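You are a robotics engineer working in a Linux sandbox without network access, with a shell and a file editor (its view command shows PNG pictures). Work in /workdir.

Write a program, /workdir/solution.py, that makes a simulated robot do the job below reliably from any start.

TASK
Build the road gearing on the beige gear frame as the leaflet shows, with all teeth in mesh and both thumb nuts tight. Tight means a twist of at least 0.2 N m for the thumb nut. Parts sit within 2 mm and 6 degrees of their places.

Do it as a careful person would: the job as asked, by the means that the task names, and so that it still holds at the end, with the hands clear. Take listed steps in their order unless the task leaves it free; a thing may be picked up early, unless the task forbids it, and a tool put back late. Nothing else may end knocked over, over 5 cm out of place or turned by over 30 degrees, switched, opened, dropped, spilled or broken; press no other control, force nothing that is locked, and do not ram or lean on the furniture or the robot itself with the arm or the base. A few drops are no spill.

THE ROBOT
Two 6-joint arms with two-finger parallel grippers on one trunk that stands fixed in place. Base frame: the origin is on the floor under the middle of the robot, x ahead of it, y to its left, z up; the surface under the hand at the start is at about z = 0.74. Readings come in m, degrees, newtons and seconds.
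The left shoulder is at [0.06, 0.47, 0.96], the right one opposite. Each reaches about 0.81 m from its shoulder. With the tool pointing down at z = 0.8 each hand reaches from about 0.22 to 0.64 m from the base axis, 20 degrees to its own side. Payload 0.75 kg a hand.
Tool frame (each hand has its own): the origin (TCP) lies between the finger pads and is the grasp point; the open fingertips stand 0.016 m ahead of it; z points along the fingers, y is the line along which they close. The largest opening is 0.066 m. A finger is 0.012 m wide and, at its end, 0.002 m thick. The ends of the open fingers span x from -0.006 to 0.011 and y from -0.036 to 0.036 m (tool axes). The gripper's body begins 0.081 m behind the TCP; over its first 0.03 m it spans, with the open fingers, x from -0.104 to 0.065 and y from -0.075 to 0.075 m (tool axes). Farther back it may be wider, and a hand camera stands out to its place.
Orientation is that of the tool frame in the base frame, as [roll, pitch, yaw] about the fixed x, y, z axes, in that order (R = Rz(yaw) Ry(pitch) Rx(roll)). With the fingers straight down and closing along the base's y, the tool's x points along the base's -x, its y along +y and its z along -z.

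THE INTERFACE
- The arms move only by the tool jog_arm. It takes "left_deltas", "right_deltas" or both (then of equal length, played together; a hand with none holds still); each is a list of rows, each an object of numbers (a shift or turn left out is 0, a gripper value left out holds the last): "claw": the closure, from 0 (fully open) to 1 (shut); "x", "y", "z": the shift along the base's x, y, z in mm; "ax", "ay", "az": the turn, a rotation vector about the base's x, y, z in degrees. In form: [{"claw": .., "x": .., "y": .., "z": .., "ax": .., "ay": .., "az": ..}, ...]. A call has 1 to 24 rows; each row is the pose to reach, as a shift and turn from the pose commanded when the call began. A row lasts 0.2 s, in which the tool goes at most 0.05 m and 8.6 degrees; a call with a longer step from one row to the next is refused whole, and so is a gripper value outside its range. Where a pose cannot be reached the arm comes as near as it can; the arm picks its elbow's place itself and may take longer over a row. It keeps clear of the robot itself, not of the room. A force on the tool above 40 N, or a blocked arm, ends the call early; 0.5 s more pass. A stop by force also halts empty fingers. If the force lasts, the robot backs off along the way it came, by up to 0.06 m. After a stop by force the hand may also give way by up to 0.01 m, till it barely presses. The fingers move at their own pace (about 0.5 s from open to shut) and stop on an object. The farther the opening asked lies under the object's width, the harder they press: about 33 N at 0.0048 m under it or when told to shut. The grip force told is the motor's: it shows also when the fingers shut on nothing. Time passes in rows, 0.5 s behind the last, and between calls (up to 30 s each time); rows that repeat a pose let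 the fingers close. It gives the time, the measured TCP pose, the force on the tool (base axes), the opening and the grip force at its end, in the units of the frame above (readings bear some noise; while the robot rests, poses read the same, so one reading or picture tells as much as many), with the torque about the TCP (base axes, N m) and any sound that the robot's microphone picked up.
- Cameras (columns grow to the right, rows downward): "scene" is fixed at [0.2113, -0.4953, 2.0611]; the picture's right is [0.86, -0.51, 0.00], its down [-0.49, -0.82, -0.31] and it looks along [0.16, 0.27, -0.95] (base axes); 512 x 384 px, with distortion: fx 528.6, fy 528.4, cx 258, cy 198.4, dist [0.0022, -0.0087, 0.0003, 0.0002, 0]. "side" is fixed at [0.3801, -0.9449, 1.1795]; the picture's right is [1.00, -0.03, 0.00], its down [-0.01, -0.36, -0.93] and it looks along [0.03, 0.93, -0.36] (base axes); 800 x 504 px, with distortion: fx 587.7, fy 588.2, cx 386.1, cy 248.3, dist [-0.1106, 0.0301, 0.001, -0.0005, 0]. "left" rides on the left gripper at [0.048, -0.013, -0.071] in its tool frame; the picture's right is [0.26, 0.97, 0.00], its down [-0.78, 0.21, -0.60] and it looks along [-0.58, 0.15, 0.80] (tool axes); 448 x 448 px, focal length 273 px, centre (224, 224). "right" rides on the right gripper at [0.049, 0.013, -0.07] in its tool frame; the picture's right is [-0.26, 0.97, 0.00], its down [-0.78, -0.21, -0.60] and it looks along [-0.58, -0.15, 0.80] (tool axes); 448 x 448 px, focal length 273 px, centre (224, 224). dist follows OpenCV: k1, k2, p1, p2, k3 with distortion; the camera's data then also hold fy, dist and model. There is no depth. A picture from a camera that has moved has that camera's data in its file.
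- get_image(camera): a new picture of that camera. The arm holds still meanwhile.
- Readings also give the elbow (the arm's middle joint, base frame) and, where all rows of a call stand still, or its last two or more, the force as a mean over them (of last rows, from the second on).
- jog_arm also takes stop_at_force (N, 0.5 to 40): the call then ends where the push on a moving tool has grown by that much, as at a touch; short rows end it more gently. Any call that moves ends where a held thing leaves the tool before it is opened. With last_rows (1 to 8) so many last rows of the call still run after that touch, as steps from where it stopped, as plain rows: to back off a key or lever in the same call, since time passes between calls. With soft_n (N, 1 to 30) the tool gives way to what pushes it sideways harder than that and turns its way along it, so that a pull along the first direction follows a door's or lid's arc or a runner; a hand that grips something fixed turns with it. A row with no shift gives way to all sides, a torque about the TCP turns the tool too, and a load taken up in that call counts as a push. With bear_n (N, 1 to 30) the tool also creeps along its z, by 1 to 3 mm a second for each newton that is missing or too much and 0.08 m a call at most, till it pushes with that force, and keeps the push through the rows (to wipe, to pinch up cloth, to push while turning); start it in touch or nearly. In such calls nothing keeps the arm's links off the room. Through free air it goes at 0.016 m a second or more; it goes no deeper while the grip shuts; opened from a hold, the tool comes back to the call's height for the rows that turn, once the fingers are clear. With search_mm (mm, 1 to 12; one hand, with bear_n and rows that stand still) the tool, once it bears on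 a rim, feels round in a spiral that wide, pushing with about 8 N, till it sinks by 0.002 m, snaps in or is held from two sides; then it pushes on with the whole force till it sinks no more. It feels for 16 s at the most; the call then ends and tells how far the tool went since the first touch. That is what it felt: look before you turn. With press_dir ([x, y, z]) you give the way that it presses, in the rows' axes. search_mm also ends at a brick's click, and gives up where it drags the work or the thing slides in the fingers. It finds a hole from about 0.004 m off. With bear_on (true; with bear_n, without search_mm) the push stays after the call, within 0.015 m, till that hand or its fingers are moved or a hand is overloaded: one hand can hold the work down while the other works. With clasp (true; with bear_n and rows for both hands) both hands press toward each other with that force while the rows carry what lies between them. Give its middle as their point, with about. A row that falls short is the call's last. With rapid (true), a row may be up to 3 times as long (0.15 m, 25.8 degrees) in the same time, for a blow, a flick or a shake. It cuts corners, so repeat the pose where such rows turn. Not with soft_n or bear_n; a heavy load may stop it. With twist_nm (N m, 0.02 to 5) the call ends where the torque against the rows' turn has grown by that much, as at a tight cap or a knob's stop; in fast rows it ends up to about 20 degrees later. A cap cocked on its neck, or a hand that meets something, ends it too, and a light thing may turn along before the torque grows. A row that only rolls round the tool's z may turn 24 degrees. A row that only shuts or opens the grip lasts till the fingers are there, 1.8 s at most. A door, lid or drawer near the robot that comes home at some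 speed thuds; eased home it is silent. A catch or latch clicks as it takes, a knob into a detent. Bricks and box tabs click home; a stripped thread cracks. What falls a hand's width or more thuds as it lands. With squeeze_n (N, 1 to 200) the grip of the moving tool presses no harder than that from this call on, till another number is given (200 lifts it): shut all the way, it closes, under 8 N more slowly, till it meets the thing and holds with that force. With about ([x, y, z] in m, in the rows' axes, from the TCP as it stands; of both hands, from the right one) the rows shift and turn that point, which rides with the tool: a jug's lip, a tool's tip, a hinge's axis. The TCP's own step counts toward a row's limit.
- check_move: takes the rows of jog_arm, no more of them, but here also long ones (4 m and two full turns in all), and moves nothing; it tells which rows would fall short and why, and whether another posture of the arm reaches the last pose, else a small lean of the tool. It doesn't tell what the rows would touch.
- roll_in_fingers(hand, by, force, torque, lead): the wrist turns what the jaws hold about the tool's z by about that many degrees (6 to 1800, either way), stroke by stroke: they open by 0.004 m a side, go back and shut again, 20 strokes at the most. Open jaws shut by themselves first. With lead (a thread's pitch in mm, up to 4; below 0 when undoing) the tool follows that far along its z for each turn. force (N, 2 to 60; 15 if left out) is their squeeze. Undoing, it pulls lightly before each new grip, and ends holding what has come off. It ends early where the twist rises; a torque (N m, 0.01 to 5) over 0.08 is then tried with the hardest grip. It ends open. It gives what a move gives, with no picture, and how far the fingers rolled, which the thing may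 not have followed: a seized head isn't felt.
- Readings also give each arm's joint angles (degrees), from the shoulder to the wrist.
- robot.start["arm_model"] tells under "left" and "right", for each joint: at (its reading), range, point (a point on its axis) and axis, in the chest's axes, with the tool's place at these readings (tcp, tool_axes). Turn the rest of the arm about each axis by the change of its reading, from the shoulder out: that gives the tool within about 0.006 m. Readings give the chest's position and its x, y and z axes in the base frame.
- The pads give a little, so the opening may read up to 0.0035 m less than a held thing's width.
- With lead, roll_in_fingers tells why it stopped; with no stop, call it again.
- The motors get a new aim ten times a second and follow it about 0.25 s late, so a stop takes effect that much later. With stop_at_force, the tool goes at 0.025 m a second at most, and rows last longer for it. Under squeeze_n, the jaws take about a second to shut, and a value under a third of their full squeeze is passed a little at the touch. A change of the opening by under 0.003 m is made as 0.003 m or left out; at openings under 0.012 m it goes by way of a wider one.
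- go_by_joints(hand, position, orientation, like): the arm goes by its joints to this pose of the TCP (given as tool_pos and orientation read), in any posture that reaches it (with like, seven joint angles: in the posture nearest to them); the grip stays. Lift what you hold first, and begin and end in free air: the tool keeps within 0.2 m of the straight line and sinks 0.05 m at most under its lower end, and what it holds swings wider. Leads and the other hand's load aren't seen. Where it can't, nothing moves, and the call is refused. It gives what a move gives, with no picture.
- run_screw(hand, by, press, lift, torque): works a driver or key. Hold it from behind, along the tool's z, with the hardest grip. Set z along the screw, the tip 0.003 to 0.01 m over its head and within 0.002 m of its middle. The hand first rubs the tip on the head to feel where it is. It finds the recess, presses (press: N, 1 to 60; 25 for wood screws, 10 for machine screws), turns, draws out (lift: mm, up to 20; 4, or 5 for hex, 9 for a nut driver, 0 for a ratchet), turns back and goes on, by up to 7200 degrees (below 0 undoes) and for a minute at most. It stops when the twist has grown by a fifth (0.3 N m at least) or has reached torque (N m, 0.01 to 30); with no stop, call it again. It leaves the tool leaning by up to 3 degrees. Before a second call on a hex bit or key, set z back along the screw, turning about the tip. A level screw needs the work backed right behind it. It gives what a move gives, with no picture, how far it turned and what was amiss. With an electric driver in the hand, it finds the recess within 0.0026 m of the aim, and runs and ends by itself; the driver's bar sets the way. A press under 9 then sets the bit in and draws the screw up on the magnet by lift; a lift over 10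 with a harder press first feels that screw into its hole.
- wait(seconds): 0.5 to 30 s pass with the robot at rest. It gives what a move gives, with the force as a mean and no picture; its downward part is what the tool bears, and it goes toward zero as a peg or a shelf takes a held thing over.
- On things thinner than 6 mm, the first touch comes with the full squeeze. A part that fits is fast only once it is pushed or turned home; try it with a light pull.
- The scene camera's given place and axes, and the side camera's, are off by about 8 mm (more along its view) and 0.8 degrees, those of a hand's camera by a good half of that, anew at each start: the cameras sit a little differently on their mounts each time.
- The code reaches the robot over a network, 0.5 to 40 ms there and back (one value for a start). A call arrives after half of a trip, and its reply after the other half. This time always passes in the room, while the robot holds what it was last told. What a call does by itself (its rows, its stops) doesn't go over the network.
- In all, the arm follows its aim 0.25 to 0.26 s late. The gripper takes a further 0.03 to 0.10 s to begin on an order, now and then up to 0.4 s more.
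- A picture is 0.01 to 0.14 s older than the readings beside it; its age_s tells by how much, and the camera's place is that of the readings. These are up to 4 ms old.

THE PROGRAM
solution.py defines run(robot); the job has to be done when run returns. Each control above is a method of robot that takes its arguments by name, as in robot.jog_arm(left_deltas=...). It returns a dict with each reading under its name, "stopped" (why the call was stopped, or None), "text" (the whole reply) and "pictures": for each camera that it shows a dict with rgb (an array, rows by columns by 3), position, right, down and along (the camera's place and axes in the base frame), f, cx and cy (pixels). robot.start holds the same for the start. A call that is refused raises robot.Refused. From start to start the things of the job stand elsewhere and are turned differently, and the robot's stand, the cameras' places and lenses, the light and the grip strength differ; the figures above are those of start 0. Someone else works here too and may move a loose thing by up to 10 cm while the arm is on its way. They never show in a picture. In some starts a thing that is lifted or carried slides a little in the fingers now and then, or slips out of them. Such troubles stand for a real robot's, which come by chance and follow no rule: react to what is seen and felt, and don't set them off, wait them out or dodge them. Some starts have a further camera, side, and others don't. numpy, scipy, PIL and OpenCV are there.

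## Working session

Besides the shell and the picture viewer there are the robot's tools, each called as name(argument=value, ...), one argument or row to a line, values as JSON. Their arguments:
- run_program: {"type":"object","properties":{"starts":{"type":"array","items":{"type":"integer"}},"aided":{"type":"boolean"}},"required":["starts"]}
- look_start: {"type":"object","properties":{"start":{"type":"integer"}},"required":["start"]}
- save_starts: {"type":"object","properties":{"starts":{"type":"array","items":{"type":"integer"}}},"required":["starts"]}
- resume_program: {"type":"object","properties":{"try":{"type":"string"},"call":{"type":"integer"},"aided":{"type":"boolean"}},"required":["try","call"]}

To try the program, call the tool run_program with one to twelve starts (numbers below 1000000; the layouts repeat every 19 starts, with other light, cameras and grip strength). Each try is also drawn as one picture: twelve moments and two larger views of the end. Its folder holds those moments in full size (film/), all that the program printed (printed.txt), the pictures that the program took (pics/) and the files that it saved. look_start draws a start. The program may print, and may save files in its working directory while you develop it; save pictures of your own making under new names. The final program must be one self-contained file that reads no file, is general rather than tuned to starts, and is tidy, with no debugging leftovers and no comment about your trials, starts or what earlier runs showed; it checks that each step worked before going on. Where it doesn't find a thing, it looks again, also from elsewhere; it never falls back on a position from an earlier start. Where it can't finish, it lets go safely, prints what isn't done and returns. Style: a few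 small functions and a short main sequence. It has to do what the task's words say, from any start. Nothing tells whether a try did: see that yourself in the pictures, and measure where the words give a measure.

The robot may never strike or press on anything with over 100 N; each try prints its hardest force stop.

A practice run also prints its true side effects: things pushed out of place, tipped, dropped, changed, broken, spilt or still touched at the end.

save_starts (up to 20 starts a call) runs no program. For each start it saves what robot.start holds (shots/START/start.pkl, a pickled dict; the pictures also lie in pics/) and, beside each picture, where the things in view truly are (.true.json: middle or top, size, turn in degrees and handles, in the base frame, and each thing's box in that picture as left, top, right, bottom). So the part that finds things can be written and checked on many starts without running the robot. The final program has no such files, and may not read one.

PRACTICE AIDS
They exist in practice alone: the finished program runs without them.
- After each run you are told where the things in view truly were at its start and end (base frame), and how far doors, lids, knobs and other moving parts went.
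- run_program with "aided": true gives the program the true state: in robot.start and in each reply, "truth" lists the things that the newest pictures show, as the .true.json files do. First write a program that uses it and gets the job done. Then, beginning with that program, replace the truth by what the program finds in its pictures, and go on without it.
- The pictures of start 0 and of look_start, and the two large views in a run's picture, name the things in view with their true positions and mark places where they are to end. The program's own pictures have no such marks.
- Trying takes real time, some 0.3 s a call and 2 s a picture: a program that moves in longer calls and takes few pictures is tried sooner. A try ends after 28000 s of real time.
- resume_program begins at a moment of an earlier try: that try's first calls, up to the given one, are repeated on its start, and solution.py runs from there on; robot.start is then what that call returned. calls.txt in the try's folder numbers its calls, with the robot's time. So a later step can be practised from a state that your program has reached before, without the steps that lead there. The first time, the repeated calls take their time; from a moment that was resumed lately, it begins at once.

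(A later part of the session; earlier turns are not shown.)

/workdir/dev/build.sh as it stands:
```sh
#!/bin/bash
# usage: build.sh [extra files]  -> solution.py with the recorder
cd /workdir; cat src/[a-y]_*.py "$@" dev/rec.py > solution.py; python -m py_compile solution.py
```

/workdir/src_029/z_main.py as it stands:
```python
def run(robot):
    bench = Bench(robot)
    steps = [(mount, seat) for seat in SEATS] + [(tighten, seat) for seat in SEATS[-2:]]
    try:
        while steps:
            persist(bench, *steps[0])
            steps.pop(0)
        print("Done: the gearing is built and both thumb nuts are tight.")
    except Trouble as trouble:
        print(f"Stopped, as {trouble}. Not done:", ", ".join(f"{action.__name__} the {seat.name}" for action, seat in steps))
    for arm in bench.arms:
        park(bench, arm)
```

```bash
cd /workdir; cat src/k_*.py src/l_*.py src/m_*.py src/z_*.py; cat dev/rec.py dev/common.py dev/off.py dev/off12.py dev/x12.py dev/x13.py
```

```text
# ---------------------------------------------------------------- putting parts on the frame

# Where along the row of shafts a part goes, how high it comes to rest, the height of the tip that
# it has to pass, and the gear that it meshes with: its name, its teeth, the part's, their top.
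Seat = namedtuple("Seat", "name y z tip mate aim", defaults=[None, 1.5])
BAR_SEAT, NUT_SEAT, THREAD_TOP = 67.0, 75.0, 81.0
SEATS = (Seat("crank pinion", SHAFTS[0], SEAT, TIPS[0]),
         Seat("idler gear", SHAFTS[1], SEAT, TIPS[1], ("crank pinion", 14, 20, SEAT + 9.6)),
         Seat("double gear", SHAFTS[2], SEAT, TIPS[2], ("idler gear", 20, 28, SEAT + 9.6)),
         Seat("shaft spacer", SHAFTS[3], SEAT, TIPS[3]),
         Seat("final wheel", SHAFTS[3], SEAT + 14, TIPS[3], ("double gear", 12, 34, SEAT + 24.5)),
         Seat("bridge bar", 0.0, BAR_SEAT, STUD_TOP, aim=0.9),
         Seat("thumb nut", SHAFTS[0], THREAD_TOP, STUD_TOP, aim=0.9),
         Seat("thumb nut", SHAFTS[3], THREAD_TOP, STUD_TOP, aim=0.9))


def over(bench, seat, z, yaw=0.0):
    """The upright pose at this height on a seat's axis."""
    return upright(carry(bench.frame.pose, np.array([0, seat.y, z])), yaw)


def fitting_turn(bench, seat, yaw):
    """The turn nearest to this one at which the part fits: its holes over the pins, its teeth between its mate's."""
    row = yaw_of(bench.frame.pose)
    if seat.name == "bridge bar":
        return row
    if not seat.mate:
        return yaw
    name, theirs, ours, _ = seat.mate
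    mate = bench.named(name, "fitted")[0]
    return yaw + wrap(theirs * (row - np.pi / 2 - yaw_of(mate.pose)) + ours * (row + np.pi / 2 - yaw) - np.pi) / ours


def put_on(bench, arm, seat, yaw):
    """Slides the held part down to its seat. Where it catches it is lifted and tried a little differently."""
    thing, aside, twist = arm.held, np.zeros(3), 0.0
    guides = [bench.frame] + (bench.named(seat.mate[0], "fitted") if seat.mate else [])

    def goal(z):
        return shifted(over(bench, seat, z, fitting_turn(bench, seat, yaw) + twist), aside) @ inv(thing.local)
    convey(bench, arm, goal(seat.tip + 22))
    check_held(bench, arm, 1.5, *guides)
    for attempt in range(1, 13):
        if height(thing) > seat.tip - 4:
            arm.move(goal(seat.tip + 12), 10)
            check_held(bench, arm, 0.5, *guides)
            for _ in range(2):
                arm.settle(goal(seat.tip + 5), seat.aim)
                check_held(bench, arm, 0.3, *guides)
                if norm(difference(goal(0), arm.pose)[:2]) < seat.aim + 0.3:
                    break
        else:
            arm.move(goal(height(thing) + 3), 4)
        lower(arm, goal)
        check_held(bench, arm, 0.7, bench.frame)
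        note('try%d' % attempt, arm, thing, over(bench, seat, seat.z))
        if height(thing) < seat.z + 2:
            return
        if seat.mate and abs(height(thing) - seat.mate[3]) < 2.5:
            twist += (-1) ** attempt * attempt / seat.mate[2]
        else:
            aside = min(attempt, 4) * 0.4 * heading(2.4 * attempt)
    raise Trouble(f"the {thing.name} does not go down to its seat")


def sits(bench, thing, seat):
    """Whether a part lies level on its seat; if so it counts as fitted from now on."""
    local = inv(bench.frame.pose) @ thing.pose
    askew = thing is bench.bar and abs(yaw_of(local)) > 3 * DEG
    if norm(local[:2, 3] - (0, seat.y)) > 3.5 or abs(local[2, 3] - seat.z) > 2.5 or lean_of(local) > 6 * DEG or askew:
        return False
    thing.hand_to(bench.frame, six(0.1, 0.1))
    thing.state = "fitted"
    return True


def leave_on(bench, arm, seat):
    """Lets go of a part on its seat, draws the hand up and checks that the part sits there."""
    thing = arm.held
    let_go(arm)
    arm.move(shifted(arm.pose, max(STUD_TOP + 15 - seat.z - GRIPS[seat.name][1], 30) * UP), 10)
    bench.look(arm, bench.frame)
    confirm(bench, arm, thing)
    if not sits(bench, thing, seat):
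        raise Trouble(f"the {thing.name} does not sit on its seat")


# ---------------------------------------------------------------- the thumb nuts

# The arm and tilt to turn a nut with, and the azimuths between which the hand swings.
Strokes = namedtuple("Strokes", "merit arm tilt start end")


def plan_strokes(bench, nut, seat):
    """The arm and tilt that leave the hand the widest swing about the stud."""
    obstacles, plans = bench.obstacles([nut]), []
    place, gap = over(bench, seat, NUT_SEAT)[:3, 3], GRIPS[nut.name][0] + 11
    for arm, tilt in product(bench.arms, TILTS):
        azimuths = bearing(arm, place) + np.arange(-75, 76, 7.5) * DEG
        easy = [effort(arm, upright(place, azimuth) @ holding(nut, tilt), gap, obstacles, 12) < 3 for azimuth in azimuths]
        plans += [Strokes(azimuths[last] - azimuths[first] - tilt, arm, tilt, azimuths[last], azimuths[first])
                  for first, last in np.ndindex(len(easy), len(easy)) if first < last and all(easy[first:last + 1])]
    if not plans:
        raise Trouble("no hand has room to turn the thumb nut")
    return max(plans, key=lambda plan: plan.merit)


def swing(arm, nut, place, tilt, start, end, pace):
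    """Turns the hand about the upright line through this place; gives the torque about it at the end."""
    path = [arm.q]
    for azimuth in np.linspace(start, end, int(abs(end - start) / (10 * DEG)) + 2)[1:]:
        path.append(arm.reach(upright(place, azimuth) @ holding(nut, tilt), path[-1]))
    arm.follow(path[1:], pace)
    return arm.reply[arm.side + "_torque"][2]


def nut_place(bench, nut, seat, rise=0.0):
    return over(bench, seat, max(height(nut), NUT_SEAT) + rise)[:3, 3]


def stroke(bench, nut, seat, strokes, pace, stops):
    """Grips the nut, turns it through one stroke and goes back open; gives the mean torque at the stops."""
    _, arm, tilt, start, end = strokes
    arm.open(0)
    if not grips(arm, nut):
        raise Trouble("the fingers did not get hold of the thumb nut")
    azimuths = np.linspace(start, end, stops + 1)
    torques = [swing(arm, nut, nut_place(bench, nut, seat, -1), tilt, *pair, pace) for pair in zip(azimuths, azimuths[1:])]
    arm.move(arm.pose)
    arm.open(GRIPS[nut.name][0] + 11)
    swing(arm, nut, nut_place(bench, nut, seat), tilt, end, start, 40)
    bench.belief.loosen(nut.own, six((0.05, 0.05, 0.5), 0.1))
    bench.look(arm, bench.frame, nut)
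    note('s' + ' '.join('%.2f' % t for t in torques), arm, nut, over(bench, seat, NUT_SEAT))
    return np.mean(torques)


def tighten(bench, seat):
    """Runs a nut down its stud; then turns on slowly, the pads slipping on it, until it has long resisted."""
    nut = min(bench.named(seat.name, "fitted"), key=lambda thing: abs(thing.local[1, 3] - seat.y))
    _, arm, tilt, start, end = strokes = plan_strokes(bench, nut, seat)
    bring_in(bench, arm)
    travel(bench, arm, arm.reach(upright(nut_place(bench, nut, seat, 25), start) @ holding(nut, tilt)))
    arm.open(GRIPS[nut.name][0] + 11)
    bench.look(arm, bench.frame, nut)
    arm.move(upright(nut_place(bench, nut, seat), start) @ holding(nut, tilt), 10)
    idle, resisted = [0.08], 0
    for _ in range(int(13 * 2 * np.pi / (start - end))):
        if height(nut) > NUT_SEAT + 1 and not resisted:
            idle.append(stroke(bench, nut, seat, strokes, 30, 1))
        elif stroke(bench, nut, seat, strokes, 10, int((start - end) / (20 * DEG)) + 1) > np.median(idle) + 0.07:
            resisted += start - end
        if resisted > 900 * DEG:
            arm.move(shifted(arm.pose, 40 * UP))
            return
    raise Trouble("the thumb nut does not come tight")


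# ---------------------------------------------------------------- the steps

def locate(bench, name):
    """The loose parts of this name as the scene camera shows them, or the one that has strayed."""
    for _ in range(3):
        for arm in bench.arms:
            park(bench, arm)
        bench.survey()
        bench.earlier = bench.earlier or bench.picture
        for thing in bench.named(name, "unseen"):
            if bench.frame.state == "fitted" and bench.spot(thing, bench.bonus, bench.earlier):
                return [thing]
        if bench.named(name, "lying"):
            return bench.named(name, "lying")
    raise Trouble(f"the {name} is nowhere to be seen")


def plan_relay(bench, thing, start):
    """The easiest way to get a part from this pose to a free spot."""
    return plan_carry(bench, thing, start, landings(bench, thing, lean_of(start) > 40 * DEG), 55)._replace(relay=True)


def plan_fetch(bench, thing, start, seat):
    """The easiest way to get a part from this pose to its seat: straight there, or first to a free spot."""
    goals, rise = spun(bench, thing, over(bench, seat, seat.z, yaw_of(bench.frame.pose))), seat.tip + 22 - seat.z
    direct = plan_carry(bench, thing, start, goals, rise)
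    if direct.effort < 7:
        return direct
    relay = plan_relay(bench, thing, start)
    onward = plan_carry(bench, thing, landings(bench, thing, False)[0][1], goals, rise)
    return min(direct, relay._replace(effort=relay.effort + onward.effort + 1), key=lambda plan: plan.effort)


def nearest_arm(bench, thing):
    return min(bench.arms, key=lambda arm: norm((thing.pose - arm.shoulder)[:3, 3]))


def fetch(bench, thing, planner):
    """Picks a part up for its seat and gives the plan; one that lies badly is only drawn clear, moved or turned over."""
    plan = planner(bench, thing, thing.pose)
    note_plan(bench, thing, plan)
    if plan.effort > 14:
        cost, arm, tool, shift = plan_drag(bench, thing)
        if cost + 3 < plan.effort and planner(bench, thing, shifted(thing.pose, shift)).effort + 5 < plan.effort:
            print("drag", '%.1f' % cost, shift)
            return drag(bench, thing, arm, tool, shift)
    if plan.effort > 35:
        raise Trouble(f"no hand can take the {thing.name} as it lies")
    pick(bench, thing, plan)
    return put_down(bench, plan.arm) if plan.relay else plan


def clear_the_way(bench, seat):
    """Brings forward the parts that would be out of reach behind the finished gearing."""
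    for _ in range(4):
        locate(bench, seat.name)
        gearing = [(GEARING, inv(bench.frame.pose))]
        barred = [thing for thing in bench.known()
                  if thing.state == "lying" and thing.name != seat.name and thing.pose[0, 3] > bench.frame.pose[0, 3]
                  and taking_effort(bench, thing, thing.pose, bench.obstacles([thing]) + gearing) > 12]
        if not barred:
            return
        inspect(bench, nearest_arm(bench, barred[0]), barred[0], seat)
        fetch(bench, barred[0], plan_relay)


def mount(bench, seat):
    """Finds the part for a seat and puts it on."""
    planner = partial(plan_fetch, seat=seat)
    for _ in range(5):
        rough, thing = min(((planner(bench, thing, thing.pose), thing) for thing in locate(bench, seat.name)),
                           key=lambda pair: pair[0].effort)
        inspect(bench, rough.arm or nearest_arm(bench, thing), thing, seat)
        if sits(bench, thing, seat):
            return
        plan = fetch(bench, thing, planner)
        if plan:
            put_on(bench, plan.arm, seat, yaw_of(as_held(plan.arm, plan.putting)))
            leave_on(bench, plan.arm, seat)
            note('left', plan.arm, thing, over(bench, seat, seat.z))
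            return
    raise Trouble(f"the {seat.name} does not come to lie so that it can be put on")


def back_off(bench, arm):
    """After a trouble: sets down what the hand still holds, or else lets go of it, and lifts the hand clear."""
    with suppress(Trouble):
        if arm.held and grips(arm, arm.held):
            lift_clear(bench, arm, 0)
            put_down(bench, arm)
    with suppress(Trouble):
        if arm.held:
            arm.held.hand_to(None, six(1, 1))
            arm.held.state, arm.held = "unseen", None
        arm.move(arm.pose)
    with suppress(Trouble):
        if arm.gap < 30:
            arm.open(arm.gap + 11)
        if arm.pose[2, 3] < TABLE + 130:
            arm.move(shifted(arm.pose, 50 * UP), 10)


def persist(bench, action, seat):
    """Tries a step several times, backing off after each trouble; tells whether it worked."""
    bench.earlier = None
    for _ in range(7):
        try:
            action(bench, seat)
            return True
        except Trouble as trouble:
            print("Trouble:", trouble)
            back_off(bench, bench.working)
    return False


def run(robot):
    bench = Bench(robot)
    persist(bench, clear_the_way, SEATS[0])
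    steps = [(mount, seat) for seat in SEATS] + [(tighten, seat) for seat in SEATS[-2:]]
    while steps and persist(bench, *steps[0]):
        steps.pop(0)
    for arm in bench.arms:
        with suppress(Trouble):
            park(bench, arm)
    if steps:
        print("Not done:", ", ".join(f"{action.__name__} the {seat.name}" for action, seat in steps))
    else:
        print("Done: the gearing is built and both thumb nuts are tight.")


# ================= development only
import pickle, traceback, time, io, zlib
class Recorder:
    bench = None
    def __init__(s, robot): s._r, s.start, s.Refused, s.log, s.states = robot, robot.start, robot.Refused, [], {}
    def keep(s):
        class P(pickle.Pickler):
            def persistent_id(_, o):
                if o is s: return 'robot'
                if isinstance(o, type) and o.__module__ == __name__: return o.__name__
        if Recorder.bench is not None:
            f = io.BytesIO(); P(f).dump(Recorder.bench); s.states[len(s.log)] = f.getvalue()
    def __getattr__(s, name):
        def call(**kw):
            if name == 'get_image' and kw['camera'] == 'scene' or name == 'jog_arm' and 'claw' in (kw.get('left_deltas') or kw.get('right_deltas'))[0] and len(s.log) > max(s.states, default=0) + 8: s.keep()
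            try: r = getattr(s._r, name)(**kw)
            except s.Refused as e:
                s.log.append((name, kw, ('refused', str(e)))); raise
            c = {k: v for k, v in r.items() if k != 'pictures'}
            c['pictures'] = {k: dict(p, rgb=cv2.imencode('.png', p['rgb'])[1]) for k, p in (r.get('pictures') or {}).items()}
            s.log.append((name, kw, c)); return r
        return call
_run, _init = run, Bench.__init__
def _init2(s, robot): _init(s, robot); Recorder.bench = s
Bench.__init__ = _init2
_views, _match, _vinit = [], match, View.__init__
def _vinit2(s, arm):
    _vinit(s, arm); s.rec = dict(call=len(arm.robot.log), side=arm.side, gap=arm.gap, tool=arm.tool(), lens=arm.lens.local, fits=[]); _views.append(s.rec)
View.__init__ = _vinit2
def match(view, thing, things, before, spread):
    f = _match(view, thing, things, before, spread)
    others = [(o.shape, np.eye(4) if o is thing else inv(o.pose) @ view.arm.lens.pose @ f[1]) for o in things]
    at = view.project(f[1], open_edges(view, thing, f[1], others))[0]
    view.rec['fits'].append(dict(name=thing.name, ok=f[0] >= 0.42, merit=f[0], at=np.float32(at[view.usable[view.cells(at)]]), shift=as_six(inv(before) @ f[1]), pose=view.arm.lens.pose @ f[1]))
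    return f
def run(robot):
    rec = Recorder(robot)
    try: _run(rec)
    except Exception: print("! " + traceback.format_exc()[-800:])
    pickle.dump((robot.start, rec.log), open('log.pkl', 'wb')); pickle.dump(rec.states, open('states.pkl', 'wb'))
    pickle.dump(_views, open('views.pkl', 'wb'))


np.set_printoptions(precision=1, suppress=True, linewidth=200)
def truth(arm, thing):
    p = thing.pose[:3, 3]
    c = [t for t in arm.reply.get('truth') or [] if t['name'] == thing.name]
    if not c: return ''
    t = min(c, key=lambda t: norm(1000 * np.array(t['centre']) - p))
    return 'T %d,%d,%d y%d t%d' % (*(1000 * np.array(t['centre'][:2])).round(), round(1000 * t['foot_top_z'][0]) - 740, t['yaw'], t['tilt'])
def say(tag, arm, thing, ref):
    d = difference(thing.pose, ref) / six(1, 1); r = arm.reply
    print(f'{tag:6s}', '%.1f,%.1f,%.1f r%.1f,%.1f' % tuple(d[:5]), 'F%.0f,%.0f,%.0f' % tuple(r[arm.side + '_contact_force']), 'M%.2f' % r[arm.side + '_torque'][2], 'g%.1f' % arm.gap, truth(arm, thing),
          *[l for l in r['text'].split('\n') if not l.startswith(('left', 'right', 'chest', 'clock'))])
def restore(robot, run=None, call=None):
    import pickle, io
    class U(pickle.Unpickler):
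        def persistent_load(s, k): return robot if k == 'robot' else globals()[k]
    f = io.BytesIO(pickle.load(open(f'/workdir/runs/{run}/states.pkl', 'rb'))[call]) if run else open('/workdir/dev/state.pkl', 'rb')
    Recorder.bench = U(f).load(); return Recorder.bench
def azimuth_of(arm): return yaw_of(arm.pose) + np.pi
import builtins
_lines = []
def print(*a):
    line = ' '.join(map(str, a)); n = len(Recorder.bench.robot.log) if Recorder.bench else 0
    open('notes.txt', 'a').write(f'c{n} {line}\n')
    if line.startswith(('Trouble', 'Not done', 'Done', 'drag', 'Trace', '!', '  File')) or line.startswith('try') and line[3] != '1' or LOUD: builtins.print(f'c{n}', line[:900])
LOUD = False
note = say
def show_plan(plan):
    if plan.effort == np.inf: return 'inf'
    def tool(T): return '%.0f/%.0f' % (np.degrees(np.arctan2(T[2, 0], -T[2, 2])) * -1, np.degrees(wrap(np.arctan2(T[1, 1], T[0, 1]) - np.pi / 2)))
    return '%.1f %s %s>%s al%.0f%s' % (plan.effort, plan.arm.side[0], tool(plan.taking @ plan.grip), tool(plan.putting @ plan.grip), plan.grip[1, 3] + (plan.grip[:3, :3] @ PADS)[1], ' relay lean %.0f' % np.degrees(lean_of(plan.putting)) if plan.relay else '')
def note_plan(bench, thing, plan):
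    f = inv(bench.frame.pose) @ thing.pose
    print('plan', thing.name, '%.0f,%.0f,%.0f t%.0f' % (*f[:3, 3], np.degrees(lean_of(f))), truth(bench.working, thing), '|', show_plan(plan))
"""Offline bench for a layout, from the saved true places."""
import pickle,json,time,glob,sys
exec(''.join(open(f).read() for f in sorted(glob.glob('/workdir/src/[a-y]_*.py'))))
exec(open('/workdir/dev/common.py').read().replace('def print(','def _print('))
np.set_printoptions(precision=1, suppress=True, linewidth=200)
class R:
    def __init__(s,n): s.start=pickle.load(open(f'/workdir/shots/{n}/start.pkl','rb'))
def make(n):
    r=R(n); b=Bench(r); pic=r.start['pictures']['scene']
    tr=json.load(open(f'/workdir/shots/{n}/pics/000_scene.true.json'))['things']
    for cam in ('side','left','right'):
        try: more=json.load(open(f'/workdir/shots/{n}/pics/000_{cam}.true.json'))['things']
        except Exception: continue
        tr+=[m for m in more if not any(m['name']==t['name'] and norm(np.subtract(m['centre'],t['centre']))<0.005 for t in tr)]
    col,h,sizes,turns=LOOKS['frame']; b.picture=pic; b.bonus=np.zeros_like(GRID_X); sc=b.spot(b.frame,b.bonus); p=b.frame_patch
    fx=min((506,556,606),key=lambda x:abs(x-p[0]))
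    b.frame.anchor=upright((fx,b.frame.pose[1,3],TABLE))
    lf=[t for t in tr if t['name']=='leaflet']
    used=[]
    for t in b.things[1:]:
        c=[x for x in tr if x['name']==t.name and x not in used]
        if not c: print('missing',n,t.name); continue
        c=c[0]; used.append(c)
        yaw=c['yaw']*DEG
        if t is b.bar: yaw=wrap(yaw+np.pi/2,np.pi)
        b.note(t,1000*np.array(c['centre'][:2]),yaw); t.state='lying'
    return b,sc
if __name__=='__main__':
    for n in map(int,sys.argv[1:]):
        b,sc=make(n); print(f'== {n} frame',b.frame.pose[:2,3],'%.2f'%sc,'leaflet',b.fixtures['leaflet'][1][:2,3]-b.frame.pose[:2,3],round(yaw_of(b.fixtures['leaflet'][1])/DEG))
        for seat in SEATS:
            t0=time.time(); things=b.named(seat.name,'lying')
            if not things: continue
            plan,thing=min(((plan_fetch(b,t,t.pose,seat),t) for t in things),key=lambda p:p[0].effort)
            out=f'{seat.name:13s} {thing.pose[0,3]:.0f},{thing.pose[1,3]:.0f} '+show_plan(plan)
            if plan.effort>14:
                c,*way=plan_drag(b,thing); out+=f' drag {c:.1f} {way[-1]}'
            thing.set(pose((0,seat.y,seat.z)),six(0,0),b.frame); thing.state='fitted'
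            if plan.effort>5 or len(sys.argv)<4: print(out,f'{time.time()-t0:.0f}s',flush=True)
import sys; sys.argv=sys.argv[:1]
exec(open('/workdir/dev/off.py').read().split("if __name__")[0])
for n in range(19):
  b,sc=make(n); gearing=[(GEARING, inv(b.frame.pose))]
  for t in b.known():
    if t.state=='lying' and t.pose[0,3]>b.frame.pose[0,3]:
        e=taking_effort(b,t,t.pose,b.obstacles([t])+gearing)
        if e>4: print(n,t.name,t.pose[:2,3],'%.1f'%e)
        if e>12:
            print(show_plan(plan_relay(b,t,t.pose))); c,arm,tool,shift=plan_drag(b,t); print(c,shift,np.degrees(lean_of(tool)),np.degrees(yaw_of(tool)),'then',taking_effort(b,t,shifted(t.pose,shift),b.obstacles([t])+gearing))
def run(robot):
    bench = Bench(robot)
    persist(bench, clear_the_way, SEATS[0])
    steps = [(mount, seat) for seat in SEATS]
    while steps and persist(bench, *steps[0]):
        steps.pop(0)
    for arm in bench.arms:
        with suppress(Trouble):
            park(bench, arm)
    if steps:
        print("Not done:", ", ".join(f"{action.__name__} the {seat.name}" for action, seat in steps))
    else:
        print("Done: the gearing is built and both thumb nuts are tight.")
# drop test: every part is let fall once at a random moment of its carry; only the landing is of interest
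_travel = travel
RANDOM = np.random.default_rng(int(time.time() * 1000) % 100000) if (time := __import__('time')) else None
class Dropped(Exception): pass
def dropping_travel(bench, arm, goal):
    thing = arm.held
    if not thing or getattr(thing, 'dropped', False): return _travel(bench, arm, goal)
    thing.dropped = True
    got = []; arm.jog = lambda commands, **k: got.extend(commands)
    _travel(bench, arm, goal); del arm.jog
    k = RANDOM.integers(1, len(got) + 3); got = got + [got[-1]] * 4
    got = got[:k + 3][-24:] if k + 3 <= 24 else got[:24]
    rows = [dict(zip(("x", "y", "z", "ax", "ay", "az"), np.round(difference(c, arm.command) / six(1, 1), 4).tolist())) for c in got]
    for r in rows[k - 1:]: r['claw'] = 0.4
    at = arm.tool(arm.solve(got[min(k, len(got)) - 1], arm.q)[0]) @ thing.local
    arm.read(arm.robot.jog_arm(**{arm.side + '_deltas': rows}, rapid=True)); arm.command = got[-1]
    arm.read(arm.robot.wait(seconds=2)); arm.open(0)
    bench.lost = (thing, at[:3, 3] - [0, 0, TABLE])
    raise Trouble('dropped')
travel = dropping_travel
def run(robot):
    bench = Bench(robot); bench.lost = None
    for seat in SEATS:
        for attempt in range(4):
            try:
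                mount(bench, seat); break
            except Trouble as trouble:
                if str(trouble) != 'dropped': print('trouble', trouble)
                for arm in bench.arms: back_off(bench, arm)
                if bench.lost:
                    (thing, at), bench.lost = bench.lost, None
                    for arm in bench.arms: park(bench, arm)
                    tr = robot.get_image(camera='scene')['truth']
                    c = [t for t in tr if t['name'] == thing.name]
                    if thing.name == 'thumb nut': c = sorted(c, key=lambda t: min([norm(1000 * np.array(t['centre'][:2]) - o.pose[:2, 3]) for o in bench.known() if o.name == thing.name] or [0]))[-1:]
                    if not c: print('D', thing.name, 'not seen'); return
                    t = c[0]; p = 1000 * np.array(t['centre']); z = 1000 * t['foot_top_z'][0] - TABLE; f = carry(inv(bench.frame.pose), p)
                    print('D', thing.name, 'from', carry(inv(bench.frame.pose), at + [0, 0, TABLE]).round(), 'to', f[:2].round(), 'z%.0f t%.0f' % (z, t['tilt']))
                    if abs(z) > 3 or t['tilt'] > 8 or (abs(f[0]) < 70 and -150 < f[1] < 130): break
        else: return
        if not any(norm(o.local[:3, 3] - (0, seat.y, seat.z)) < 9 for o in bench.named(seat.name, 'fitted')):
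            thing.set(pose((0, seat.y, seat.z)), six(0, 0), bench.frame); thing.state = 'fitted'
```

```bash
cd /workdir; sed -i 's/sc=b.spot(b.frame,b.bonus); p=b.frame_patch/sc=b.spot(b.frame,b.bonus+1); p=b.frame_patch/' dev/off.py; time python dev/off12.py
```

```text
3 final wheel [ 514. -260.] inf
7.7 r 0/18>0/60 al0 relay lean 0
10.117595833873068 [ 69.3 -40.    0. ] 135.0 -90.00000000000001 then 1.0283001453923726
12 thumb nut [660.  88.] inf
22.2 l 40/-34>40/-75 al0 relay lean 0
13.943589659436775 [ 0. 80.  0.] 135.0 127.50000000000001 then 5.145032408215154
real	1m36.352s
user	1m37.881s
sys	0m0.389s
```

```bash
cd /workdir; time python dev/off.py 3 12
```

```text
== 3 frame [ 506.  -168.6] 1.00 leaflet [130.   85.5] 2
crank pinion  362,307 2.7 l 40/63>40/-45 al0 2s
idler gear    526,163 1.3 l 22/-32>22/-60 al0 relay lean 0 7s
double gear   466,302 1.2 l 16/-29>16/-60 al0 relay lean 0 6s
shaft spacer  414,-228 1.7 r 8/17>8/75 al0 2s
final wheel   514,-260 7.3 r 0/-57>0/30 al0 5s
bridge bar    284,-154 1.0 r 0/83>0/90 al0 2s
thumb nut     367,108 1.6 r 32/66>32/45 al0 5s
thumb nut     399,198 4.2 l 16/-55>16/-60 al0 relay lean 0 7s
== 12 frame [556.   64.1] 1.00 leaflet [ 172. -121.] -2
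crank pinion  408,189 0.2 l 16/-36>16/-30 al0 2s
idler gear    543,282 0.7 l 22/-14>22/-75 al0 2s
double gear   439,280 0.9 l 27/18>27/-45 al0 2s
shaft spacer  563,-190 2.6 r 36/63>36/60 al0 2s
final wheel   381,-212 1.2 r 36/-44>36/45 al0 2s
bridge bar    359,26 1.8 l 32/-118>32/-90 al12 2s
thumb nut     307,270 1.6 l 16/-99>16/-45 al0 7s
thumb nut     660,88 inf drag inf None 25s
real	1m22.202s
user	1m23.394s
sys	0m0.111s
```

```bash
cd /workdir; dev/build.sh dev/common.py src/z_main.py
```

```text
(no output)
```

run_program(
  starts=[0,12],
  aided=true,
)

```text
start 0: the program ran to its end; ended at 1590 s after 838 calls; force stops 0; side effects: none; picture: runs/032_start0/film.png
truly, at the start (base frame, m): crank pinion middle [0.449, -0.031, 0.759], turned -155.0 degrees; idler gear middle [0.514, 0.079, 0.759], turned -172.0 degrees; double gear middle [0.394, 0.151, 0.759], turned 166.0 degrees; shaft spacer middle [0.5, -0.332, 0.747], turned 101.0 degrees; final wheel middle [0.401, -0.364, 0.752], turned -38.0 degrees; bridge bar middle [0.364, -0.158, 0.762], turned -82.0 degrees; thumb nut middle [0.644, -0.405, 0.747], turned -86.0 degrees; thumb nut middle [0.455, -0.244, 0.747], turned 88.0 degrees; bar rest middle [0.364, -0.158, 0.749], turned -82.0 degrees
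truly, at the end (base frame, m): crank pinion middle [0.606, -0.057, 0.787], turned 145.0 degrees; idler gear middle [0.606, -0.1, 0.787], turned 170.0 degrees; double gear middle [0.606, -0.16, 0.787], turned 116.0 degrees; shaft spacer middle [0.606, -0.218, 0.775], turned 117.0 degrees; final wheel middle [0.606, -0.218, 0.794], turned -62.0 degrees; bridge bar middle [0.606, -0.138, 0.811], turned -90.0 degrees; thumb nut middle [0.606, -0.057, 0.821], turned -110.0 degrees; thumb nut middle [0.606, -0.218, 0.821], turned 54.0 degrees
c838 Done: the gearing is built and both thumb nuts are tight.

start 12: the program ran to its end; ended at 1921 s after 1053 calls; force stops 0; side effects: none; picture: runs/032_start12/film.png
truly, at the start (base frame, m): crank pinion middle [0.408, 0.189, 0.759], turned -51.0 degrees; idler gear middle [0.543, 0.282, 0.759], turned -119.0 degrees; double gear middle [0.439, 0.28, 0.759], turned 3.0 degrees; shaft spacer middle [0.563, -0.19, 0.747], turned 153.0 degrees; final wheel middle [0.381, -0.212, 0.752], turned -119.0 degrees; bridge bar middle [0.359, 0.026, 0.762], turned -118.0 degrees; thumb nut middle [0.307, 0.27, 0.747], turned -174.0 degrees; thumb nut middle [0.66, 0.088, 0.747], turned 146.0 degrees; bar rest middle [0.359, 0.026, 0.749], turned -118.0 degrees; spindle rest middle [0.576, 0.575, 0.753], turned -90.0 degrees; cylinder oiler middle [0.696, 0.56, 0.759], turned -90.0 degrees
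truly, at the end (base frame, m): crank pinion middle [0.556, 0.093, 0.787], turned -7.0 degrees; idler gear middle [0.556, 0.05, 0.787], turned -121.0 degrees; double gear middle [0.556, -0.011, 0.787], turned 53.0 degrees; shaft spacer middle [0.556, -0.069, 0.775], turned -152.0 degrees; final wheel middle [0.556, -0.068, 0.794], turned -60.0 degrees; bridge bar middle [0.556, 0.011, 0.811], turned -90.0 degrees; thumb nut middle [0.556, -0.069, 0.821], turned -112.0 degrees; thumb nut middle [0.556, 0.093, 0.821], turned 60.0 degrees; valve spindle middle [0.577, 0.578, 0.765], turned -90.0 degrees; spindle rest middle [0.576, 0.575, 0.753], turned -90.0 degrees
c123 try2   0.8,-0.5,5.5 r-0.0,-0.5 F-11,10,15 M0.07 g20.3 T 556,49,33 y-122 t1
c128 try3   0.7,-0.4,5.4 r0.1,-0.5 F-9,8,19 M-0.04 g20.3 T 556,49,33 y-122 t1
c133 try4   0.8,-0.4,5.8 r-0.1,-0.5 F-10,8,16 M-0.09 g20.3 T 556,49,33 y-122 t1
c138 try5   0.8,-0.5,6.1 r-0.3,-1.0 F-5,6,16 M-0.12 g20.3 T 556,49,33 y-122 t1
c143 try6   0.8,-0.5,5.4 r-0.2,-0.6 F-12,10,17 M0.32 g20.3 T 556,49,33 y-123 t1
c148 try7   0.8,-0.4,5.9 r-0.0,-0.6 F-3,2,17 M-0.28 g20.3 T 556,49,33 y-122 t1
c153 try8   0.8,-0.4,5.8 r0.0,-0.6 F-6,8,15 M-0.40 g20.3 T 556,49,33 y-123 t1
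c158 try9   0.7,-0.5,5.9 r-0.0,-0.3 F-10,8,14 M-0.23 g20.3 T 556,49,33 y-122 t1
c173 Trouble: the idler gear does not go down to its seat
c201 Trouble: the left arm was stopped: stopped in row 5 (left hand): the held thing left the tool; the commanded pose is now the measured one
c221 Trouble: the left arm was stopped: stopped in row 5 (left hand): the held thing left the tool; the commanded pose is now the measured one
c542 Trouble: the thumb nut does not sit on its seat
c1053 Done: the gearing is built and both thumb nuts are tight.
```

```bash
cd /workdir; cut -c1-150 runs/032_start12/notes.txt | grep -v '^c[0-9]* s[-0-9]' ; grep '^c[0-9]* s[-0-9]' runs/032_start0/notes.txt | cut -c1-110
```

```text
c22 plan thumb nut 104,76,-0 t0 T 660,88,0 y146 t0 | 10.5 l 40/-30>40/-135 al0 relay lean 0
c49 plan crank pinion -148,177,-0 t0 T 408,189,0 y-51 t0 | 0.5 l 22/-74>22/-30 al0
c79 try1   0.6,-0.2,0.1 r-0.3,-0.4 F-10,8,14 M0.01 g20.0 T 556,93,28 y-6 t0
c84 left   0.6,-0.4,-0.1 r-0.2,-0.5 F-0,-0,-2 M0.02 g32.0 T 556,93,28 y-6 t0
c90 plan idler gear -13,269,-0 t0 T 543,282,0 y-119 t0 | 1.3 l 32/-65>32/-75 al0
c118 try1   0.8,-0.6,5.9 r-0.4,-0.7 F-8,7,16 M-0.08 g20.3 T 556,49,33 y-122 t1
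c123 try2   0.8,-0.5,5.5 r-0.0,-0.5 F-11,10,15 M0.07 g20.3 T 556,49,33 y-122 t1
c128 try3   0.7,-0.4,5.4 r0.1,-0.5 F-9,8,19 M-0.04 g20.3 T 556,49,33 y-122 t1
c133 try4   0.8,-0.4,5.8 r-0.1,-0.5 F-10,8,16 M-0.09 g20.3 T 556,49,33 y-122 t1
c138 try5   0.8,-0.5,6.1 r-0.3,-1.0 F-5,6,16 M-0.12 g20.3 T 556,49,33 y-122 t1
c143 try6   0.8,-0.5,5.4 r-0.2,-0.6 F-12,10,17 M0.32 g20.3 T 556,49,33 y-123 t1
c148 try7   0.8,-0.4,5.9 r-0.0,-0.6 F-3,2,17 M-0.28 g20.3 T 556,49,33 y-122 t1
c153 try8   0.8,-0.4,5.8 r0.0,-0.6 F-6,8,15 M-0.40 g20.3 T 556,49,33 y-123 t1
c158 try9   0.7,-0.5,5.9 r-0.0,-0.3 F-10,8,14 M-0.23 g20.3 T 556,49,33 y-122 t1
c163 try10  0.7,-0.4,6.3 r-0.1,-1.0 F-6,7,15 M-0.40 g20.3 T 556,49,34 y-122 t1
c168 try11  0.8,-0.6,5.8 r-0.1,-0.6 F-14,13,18 M-0.09 g20.3 T 556,49,33 y-122 t1
c173 try12  0.9,-0.5,5.9 r-0.2,-0.9 F-6,4,18 M-0.33 g20.3 T 556,49,33 y-122 t1
c173 Trouble: the idler gear does not go down to its seat
c191 plan idler gear -138,-106,0 t0 T 418,-94,0 y-117 t0 | 1.4 l 36/-54>36/-75 al0
c201 Trouble: the left arm was stopped: stopped in row 5 (left hand): the held thing left the tool; the commanded pose is now the measured one
c211 plan idler gear -135,-102,0 t0 T 421,-90,0 y-112 t0 | 1.4 l 36/-52>36/-75 al0
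c221 Trouble: the left arm was stopped: stopped in row 5 (left hand): the held thing left the tool; the commanded pose is now the measured one
c231 plan idler gear -136,-101,0 t0 T 420,-90,0 y-107 t0 | 1.4 l 36/-65>36/-75 al0
c262 try1   0.4,-0.1,0.4 r0.3,0.3 F-7,8,14 M-0.05 g20.5 T 556,49,28 y-121 t0
c267 left   0.6,-0.0,0.3 r-0.2,-0.4 F1,-0,-3 M0.02 g31.5 T 556,50,28 y-121 t0
c273 plan double gear -117,267,-0 t0 T 439,280,0 y3 t0 | 1.4 l 40/-102>40/-45 al0
c302 try1   1.0,-1.2,-0.2 r-0.2,0.1 F-12,12,15 M0.01 g18.5 T 556,-11,28 y53 t0
c307 left   0.1,-0.3,-1.4 r0.3,-0.0 F1,0,-3 M-0.01 g29.4 T 556,-11,28 y54 t0
c328 plan shaft spacer 6,-202,-0 t0 T 563,-190,0 y153 t0 | 2.2 r 27/15>27/60 al0
c361 try1   0.7,0.9,0.1 r-0.6,1.4 F-8,-7,12 M-0.01 g20.8 T 556,-68,28 y-155 t0
c366 left   0.6,0.9,-2.3 r-0.5,-1.1 F0,1,-1 M0.05 g32.8 T 556,-68,28 y-155 t0
c372 plan final wheel -175,-223,-0 t0 T 381,-212,0 y-119 t0 | 0.8 r 27/-13>27/45 al0
c402 try1   0.8,0.8,-0.1 r0.1,-0.2 F-11,-9,16 M0.01 g25.2 T 556,-68,42 y-60 t0
c407 left   0.9,0.9,-0.6 r0.8,0.1 F-0,0,-3 M-0.01 g36.1 T 556,-68,42 y-60 t0
c414 plan bridge bar -196,14,18 t0 T 359,26,18 y-118 t0 | 3.2 l 40/-119>40/-90 al12
c440 try1   0.6,-0.7,0.1 r-0.1,-0.1 F-2,5,14 M-0.09 g21.6 T 557,11,67 y-90 t0
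c445 left   0.6,-0.4,-0.2 r0.1,-0.5 F1,0,-2 M0.01 g32.5 T 557,11,67 y-90 t0
c451 plan thumb nut -254,91,0 t0 T 302,104,0 y40 t0 | 1.5 l 22/-90>22/-45 al0
c474 try1   1.1,-0.6,-0.3 r0.3,-0.1 F-8,7,14 M0.08 g25.7 T 556,93,81 y82 t0
c479 left   0.3,-0.5,-0.4 r0.7,-0.1 F2,-1,-1 M-0.06 g37.7 T 556,93,81 y82 t0
c485 plan thumb nut -249,258,0 t0 T 307,270,0 y-174 t0 | 5.9 l 36/-135>36/-60 al0 relay lean 0
c510 plan thumb nut -148,-117,0 t0 T 408,-106,0 y-99 t0 | 1.5 r 22/30>22/45 al0
c537 try1   1.1,0.8,-0.6 r0.1,-0.6 F-8,-7,13 M-0.01 g25.7 T 556,-69,81 y-81 t0
c542 Trouble: the thumb nut does not sit on its seat
c1053 Done: the gearing is built and both thumb nuts are tight.
c334 s0.07  0.8,0.4,6.0 r0.5,0.1 F-8,-4,0 M-0.05 g37.4 T 606,-57,81 y-161 t0
c340 s0.05  0.9,0.6,5.7 r0.5,0.1 F-6,-3,0 M-0.06 g37.4 T 606,-57,81 y123 t0
c346 s0.10  0.9,0.5,5.4 r0.5,0.2 F-8,-4,0 M-0.04 g37.7 T 606,-57,80 y49 t0
c352 s0.05  0.9,0.6,5.3 r0.5,0.2 F-7,-3,1 M-0.06 g37.3 T 606,-57,80 y-27 t0
c358 s0.03  0.9,0.6,5.0 r0.5,0.2 F-8,-4,0 M-0.09 g37.4 T 606,-57,80 y-103 t0
c364 s0.06  0.7,0.7,4.8 r0.5,0.1 F-7,-4,0 M-0.06 g37.8 T 606,-57,80 y-178 t0
c370 s0.04  0.8,0.7,4.6 r0.5,0.2 F-7,-4,0 M-0.01 g37.4 T 606,-57,80 y105 t0
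c376 s0.09  0.6,0.8,4.3 r0.5,0.0 F-7,-4,1 M-0.01 g37.4 T 606,-57,79 y30 t0
c382 s0.09  0.6,0.9,4.0 r0.4,0.0 F-7,-4,-0 M-0.07 g37.8 T 606,-57,79 y-45 t0
c388 s0.08  0.5,0.9,3.8 r0.5,0.0 F-7,-4,1 M-0.04 g37.4 T 606,-57,79 y-122 t0
c394 s0.10  0.5,0.9,3.5 r0.4,-0.0 F-7,-4,1 M-0.03 g37.4 T 606,-57,79 y164 t0
c400 s0.07  0.6,0.9,3.4 r0.5,0.1 F-7,-4,1 M-0.01 g37.8 T 606,-57,78 y88 t0
c406 s0.06  0.6,0.9,3.3 r0.5,0.0 F-8,-4,1 M-0.04 g37.4 T 606,-57,78 y12 t0
c412 s0.07  0.6,0.9,2.4 r0.6,0.1 F-7,-4,1 M-0.04 g37.3 T 606,-57,78 y-64 t0
c418 s0.02  0.6,0.9,2.8 r0.5,0.2 F-7,-4,0 M-0.03 g37.8 T 606,-57,78 y-140 t0
c424 s0.09  0.6,0.9,1.9 r0.7,0.2 F-7,-4,1 M-0.03 g37.4 T 606,-57,78 y145 t0
c430 s0.06  0.6,0.9,2.1 r0.7,0.2 F-7,-4,1 M0.00 g37.3 T 606,-57,77 y70 t0
c436 s0.06  0.6,0.9,1.9 r0.6,0.2 F-8,-4,1 M-0.03 g37.7 T 606,-57,77 y-6 t0
c442 s0.04  0.6,0.9,1.8 r0.6,0.1 F-7,-4,1 M-0.04 g37.4 T 606,-57,77 y-81 t0
c448 s0.08  0.6,0.9,1.6 r0.7,0.1 F-8,-4,0 M-0.03 g37.4 T 606,-57,77 y-157 t0
c454 s0.08  0.6,0.9,1.6 r0.6,0.1 F-8,-4,1 M-0.03 g37.7 T 606,-57,77 y127 t0
c460 s0.10  0.5,1.0,0.5 r0.7,0.2 F-8,-4,1 M-0.03 g37.6 T 606,-57,76 y53 t0
c469 s0.06 0.07 0.04 0.08 0.6,0.9,0.6 r0.7,0.2 F-7,-4,0 M0.01 g37.4 T 606,-57,76 y-21 t0
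c478 s0.12 0.03 0.05 0.07 0.6,0.9,0.9 r0.7,0.2 F-6,-4,0 M-0.08 g37.7 T 606,-57,76 y-97 t0
c487 s0.08 0.06 0.07 0.04 0.5,0.9,0.0 r0.7,0.3 F-8,-4,2 M0.00 g37.4 T 606,-57,76 y-170 t0
c496 s0.07 0.04 0.06 0.08 0.2,1.0,-0.4 r0.7,0.1 F-8,-4,1 M-0.03 g37.3 T 606,-57,76 y115 t0
c505 s0.10 0.07 0.06 0.07 0.3,0.9,0.4 r0.6,0.1 F-7,-4,2 M-0.03 g37.7 T 606,-57,75 y39 t0
c514 s0.05 0.04 0.06 0.07 0.0,0.9,-0.6 r0.7,-0.0 F-7,-4,1 M-0.08 g37.4 T 606,-57,75 y-35 t0
c523 s0.12 0.05 0.29 0.28 0.3,0.7,-0.9 r1.1,0.0 F-8,-3,0 M-0.03 g37.7 T 606,-57,75 y-91 t0
c532 s0.36 0.19 0.28 0.38 0.2,0.7,-0.6 r0.9,0.0 F-5,-3,1 M-0.03 g37.8 T 606,-57,75 y-93 t0
c541 s0.28 0.16 0.27 0.40 0.2,0.7,-0.6 r0.9,0.0 F-8,-4,1 M-0.03 g37.7 T 606,-57,75 y-95 t0
c550 s0.20 0.25 0.32 0.48 0.1,0.8,-0.8 r0.9,0.0 F-8,-5,1 M-0.04 g37.7 T 606,-57,75 y-98 t0
c559 s0.27 0.27 0.35 0.46 0.1,0.8,-0.6 r0.8,0.1 F-8,-4,1 M-0.04 g37.6 T 606,-57,75 y-100 t0
c568 s0.31 0.33 0.35 0.34 0.0,0.8,-0.8 r0.9,0.0 F-7,-4,1 M-0.05 g37.4 T 606,-57,75 y-102 t0
c577 s0.36 0.38 0.29 0.33 0.3,0.7,-0.5 r1.0,0.1 F-8,-4,0 M-0.07 g37.4 T 606,-57,75 y-103 t0
c586 s0.33 0.18 0.31 0.29 0.3,0.7,-0.5 r1.0,0.1 F-7,-4,2 M-0.04 g37.4 T 606,-57,75 y-105 t0
c595 s0.33 0.42 0.24 0.24 0.1,0.7,-0.8 r0.9,0.1 F-8,-4,1 M-0.09 g37.4 T 606,-57,75 y-106 t0
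c604 s0.26 0.39 0.28 0.16 0.3,0.7,0.4 r0.8,0.1 F-7,-4,1 M-0.06 g37.4 T 606,-57,75 y-107 t0
c613 s0.41 0.34 0.18 0.31 0.4,0.7,-0.6 r0.8,0.2 F-7,-4,1 M-0.02 g37.3 T 606,-57,75 y-109 t0
c622 s0.41 0.34 0.19 0.26 0.3,0.8,-0.6 r0.7,0.1 F-7,-3,1 M-0.08 g37.4 T 606,-57,75 y-110 t0
c635 s0.08  0.3,0.7,5.2 r0.3,-0.0 F-7,-1,0 M-0.04 g37.4 T 606,-218,81 y-62 t0
c643 s0.10  0.3,0.6,4.9 r0.3,0.0 F-8,-2,0 M-0.03 g37.3 T 606,-218,80 y148 t0
c651 s0.07  0.3,0.6,4.7 r0.3,0.1 F-7,-2,0 M-0.05 g37.8 T 606,-218,80 y-1 t0
c659 s0.06  0.3,0.6,4.2 r0.3,0.2 F-9,-2,1 M-0.08 g37.4 T 606,-218,79 y-152 t0
c667 s0.12  0.3,0.6,3.7 r0.3,0.2 F-9,-2,0 M-0.07 g37.4 T 606,-218,79 y59 t0
c675 s0.13  0.2,0.6,3.2 r0.4,0.1 F-7,-2,0 M-0.04 g37.7 T 606,-218,78 y-90 t0
c683 s0.07  0.3,0.6,2.8 r0.4,0.2 F-8,-1,0 M-0.04 g37.4 T 606,-218,78 y119 t0
c691 s0.07  0.3,0.6,2.5 r0.4,0.2 F-7,-2,-0 M-0.01 g37.4 T 606,-218,78 y-30 t0
c699 s0.07  0.3,0.6,2.2 r0.4,0.2 F-8,-3,0 M-0.05 g37.7 T 606,-218,77 y-179 t0
c707 s0.09  0.3,0.6,1.7 r0.4,0.2 F-8,-3,-0 M0.03 g37.6 T 606,-218,77 y30 t0
c715 s0.06  0.3,0.6,1.3 r0.3,0.2 F-9,-3,0 M-0.04 g37.4 T 606,-218,76 y-120 t0
c723 s0.06  0.3,0.6,0.9 r0.3,0.1 F-6,-2,-0 M-0.02 g37.7 T 606,-218,76 y91 t0
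c737 s0.03 0.09 0.08 0.07 0.03 0.05 0.07 0.12 0.3,0.7,0.6 r0.2,0.1 F-8,-2,1 M-0.04 g37.4 T 606,-218,76 y-60 t0
c751 s0.09 0.10 0.08 0.04 0.04 0.06 0.05 0.09 0.2,0.7,0.4 r0.1,0.1 F-8,-1,0 M-0.07 g37.1 T 606,-218,75 y151 t0
c765 s0.13 0.08 0.10 0.23 0.28 0.42 0.37 0.29 0.2,0.8,0.2 r0.1,0.1 F-7,-3,0 M-0.09 g37.4 T 606,-218,75 y73 t0
c779 s0.43 0.18 0.29 0.30 0.34 0.42 0.23 0.29 0.3,0.8,0.1 r0.0,0.2 F-8,-2,1 M-0.03 g37.3 T 606,-218,75 y67 t0
c793 s0.26 0.29 0.33 0.28 0.32 0.30 0.22 0.31 0.2,0.8,0.2 r0.0,0.2 F-9,-2,0 M-0.03 g37.4 T 606,-218,75 y63 t0
c807 s0.30 0.37 0.34 0.42 0.22 0.26 0.29 0.36 0.2,0.8,0.0 r0.0,0.1 F-9,-2,0 M-0.09 g37.4 T 606,-218,75 y60 t0
c821 s0.32 0.37 0.32 0.36 0.14 0.29 0.29 0.45 0.2,0.9,0.2 r0.1,0.2 F-9,-2,0 M-0.03 g37.4 T 606,-218,75 y56 t0
c835 s0.32 0.42 0.26 0.26 0.22 0.39 0.45 0.37 0.3,0.9,0.1 r0.1,0.3 F-8,-2,0 M-0.07 g37.4 T 606,-218,75 y54 t0
```

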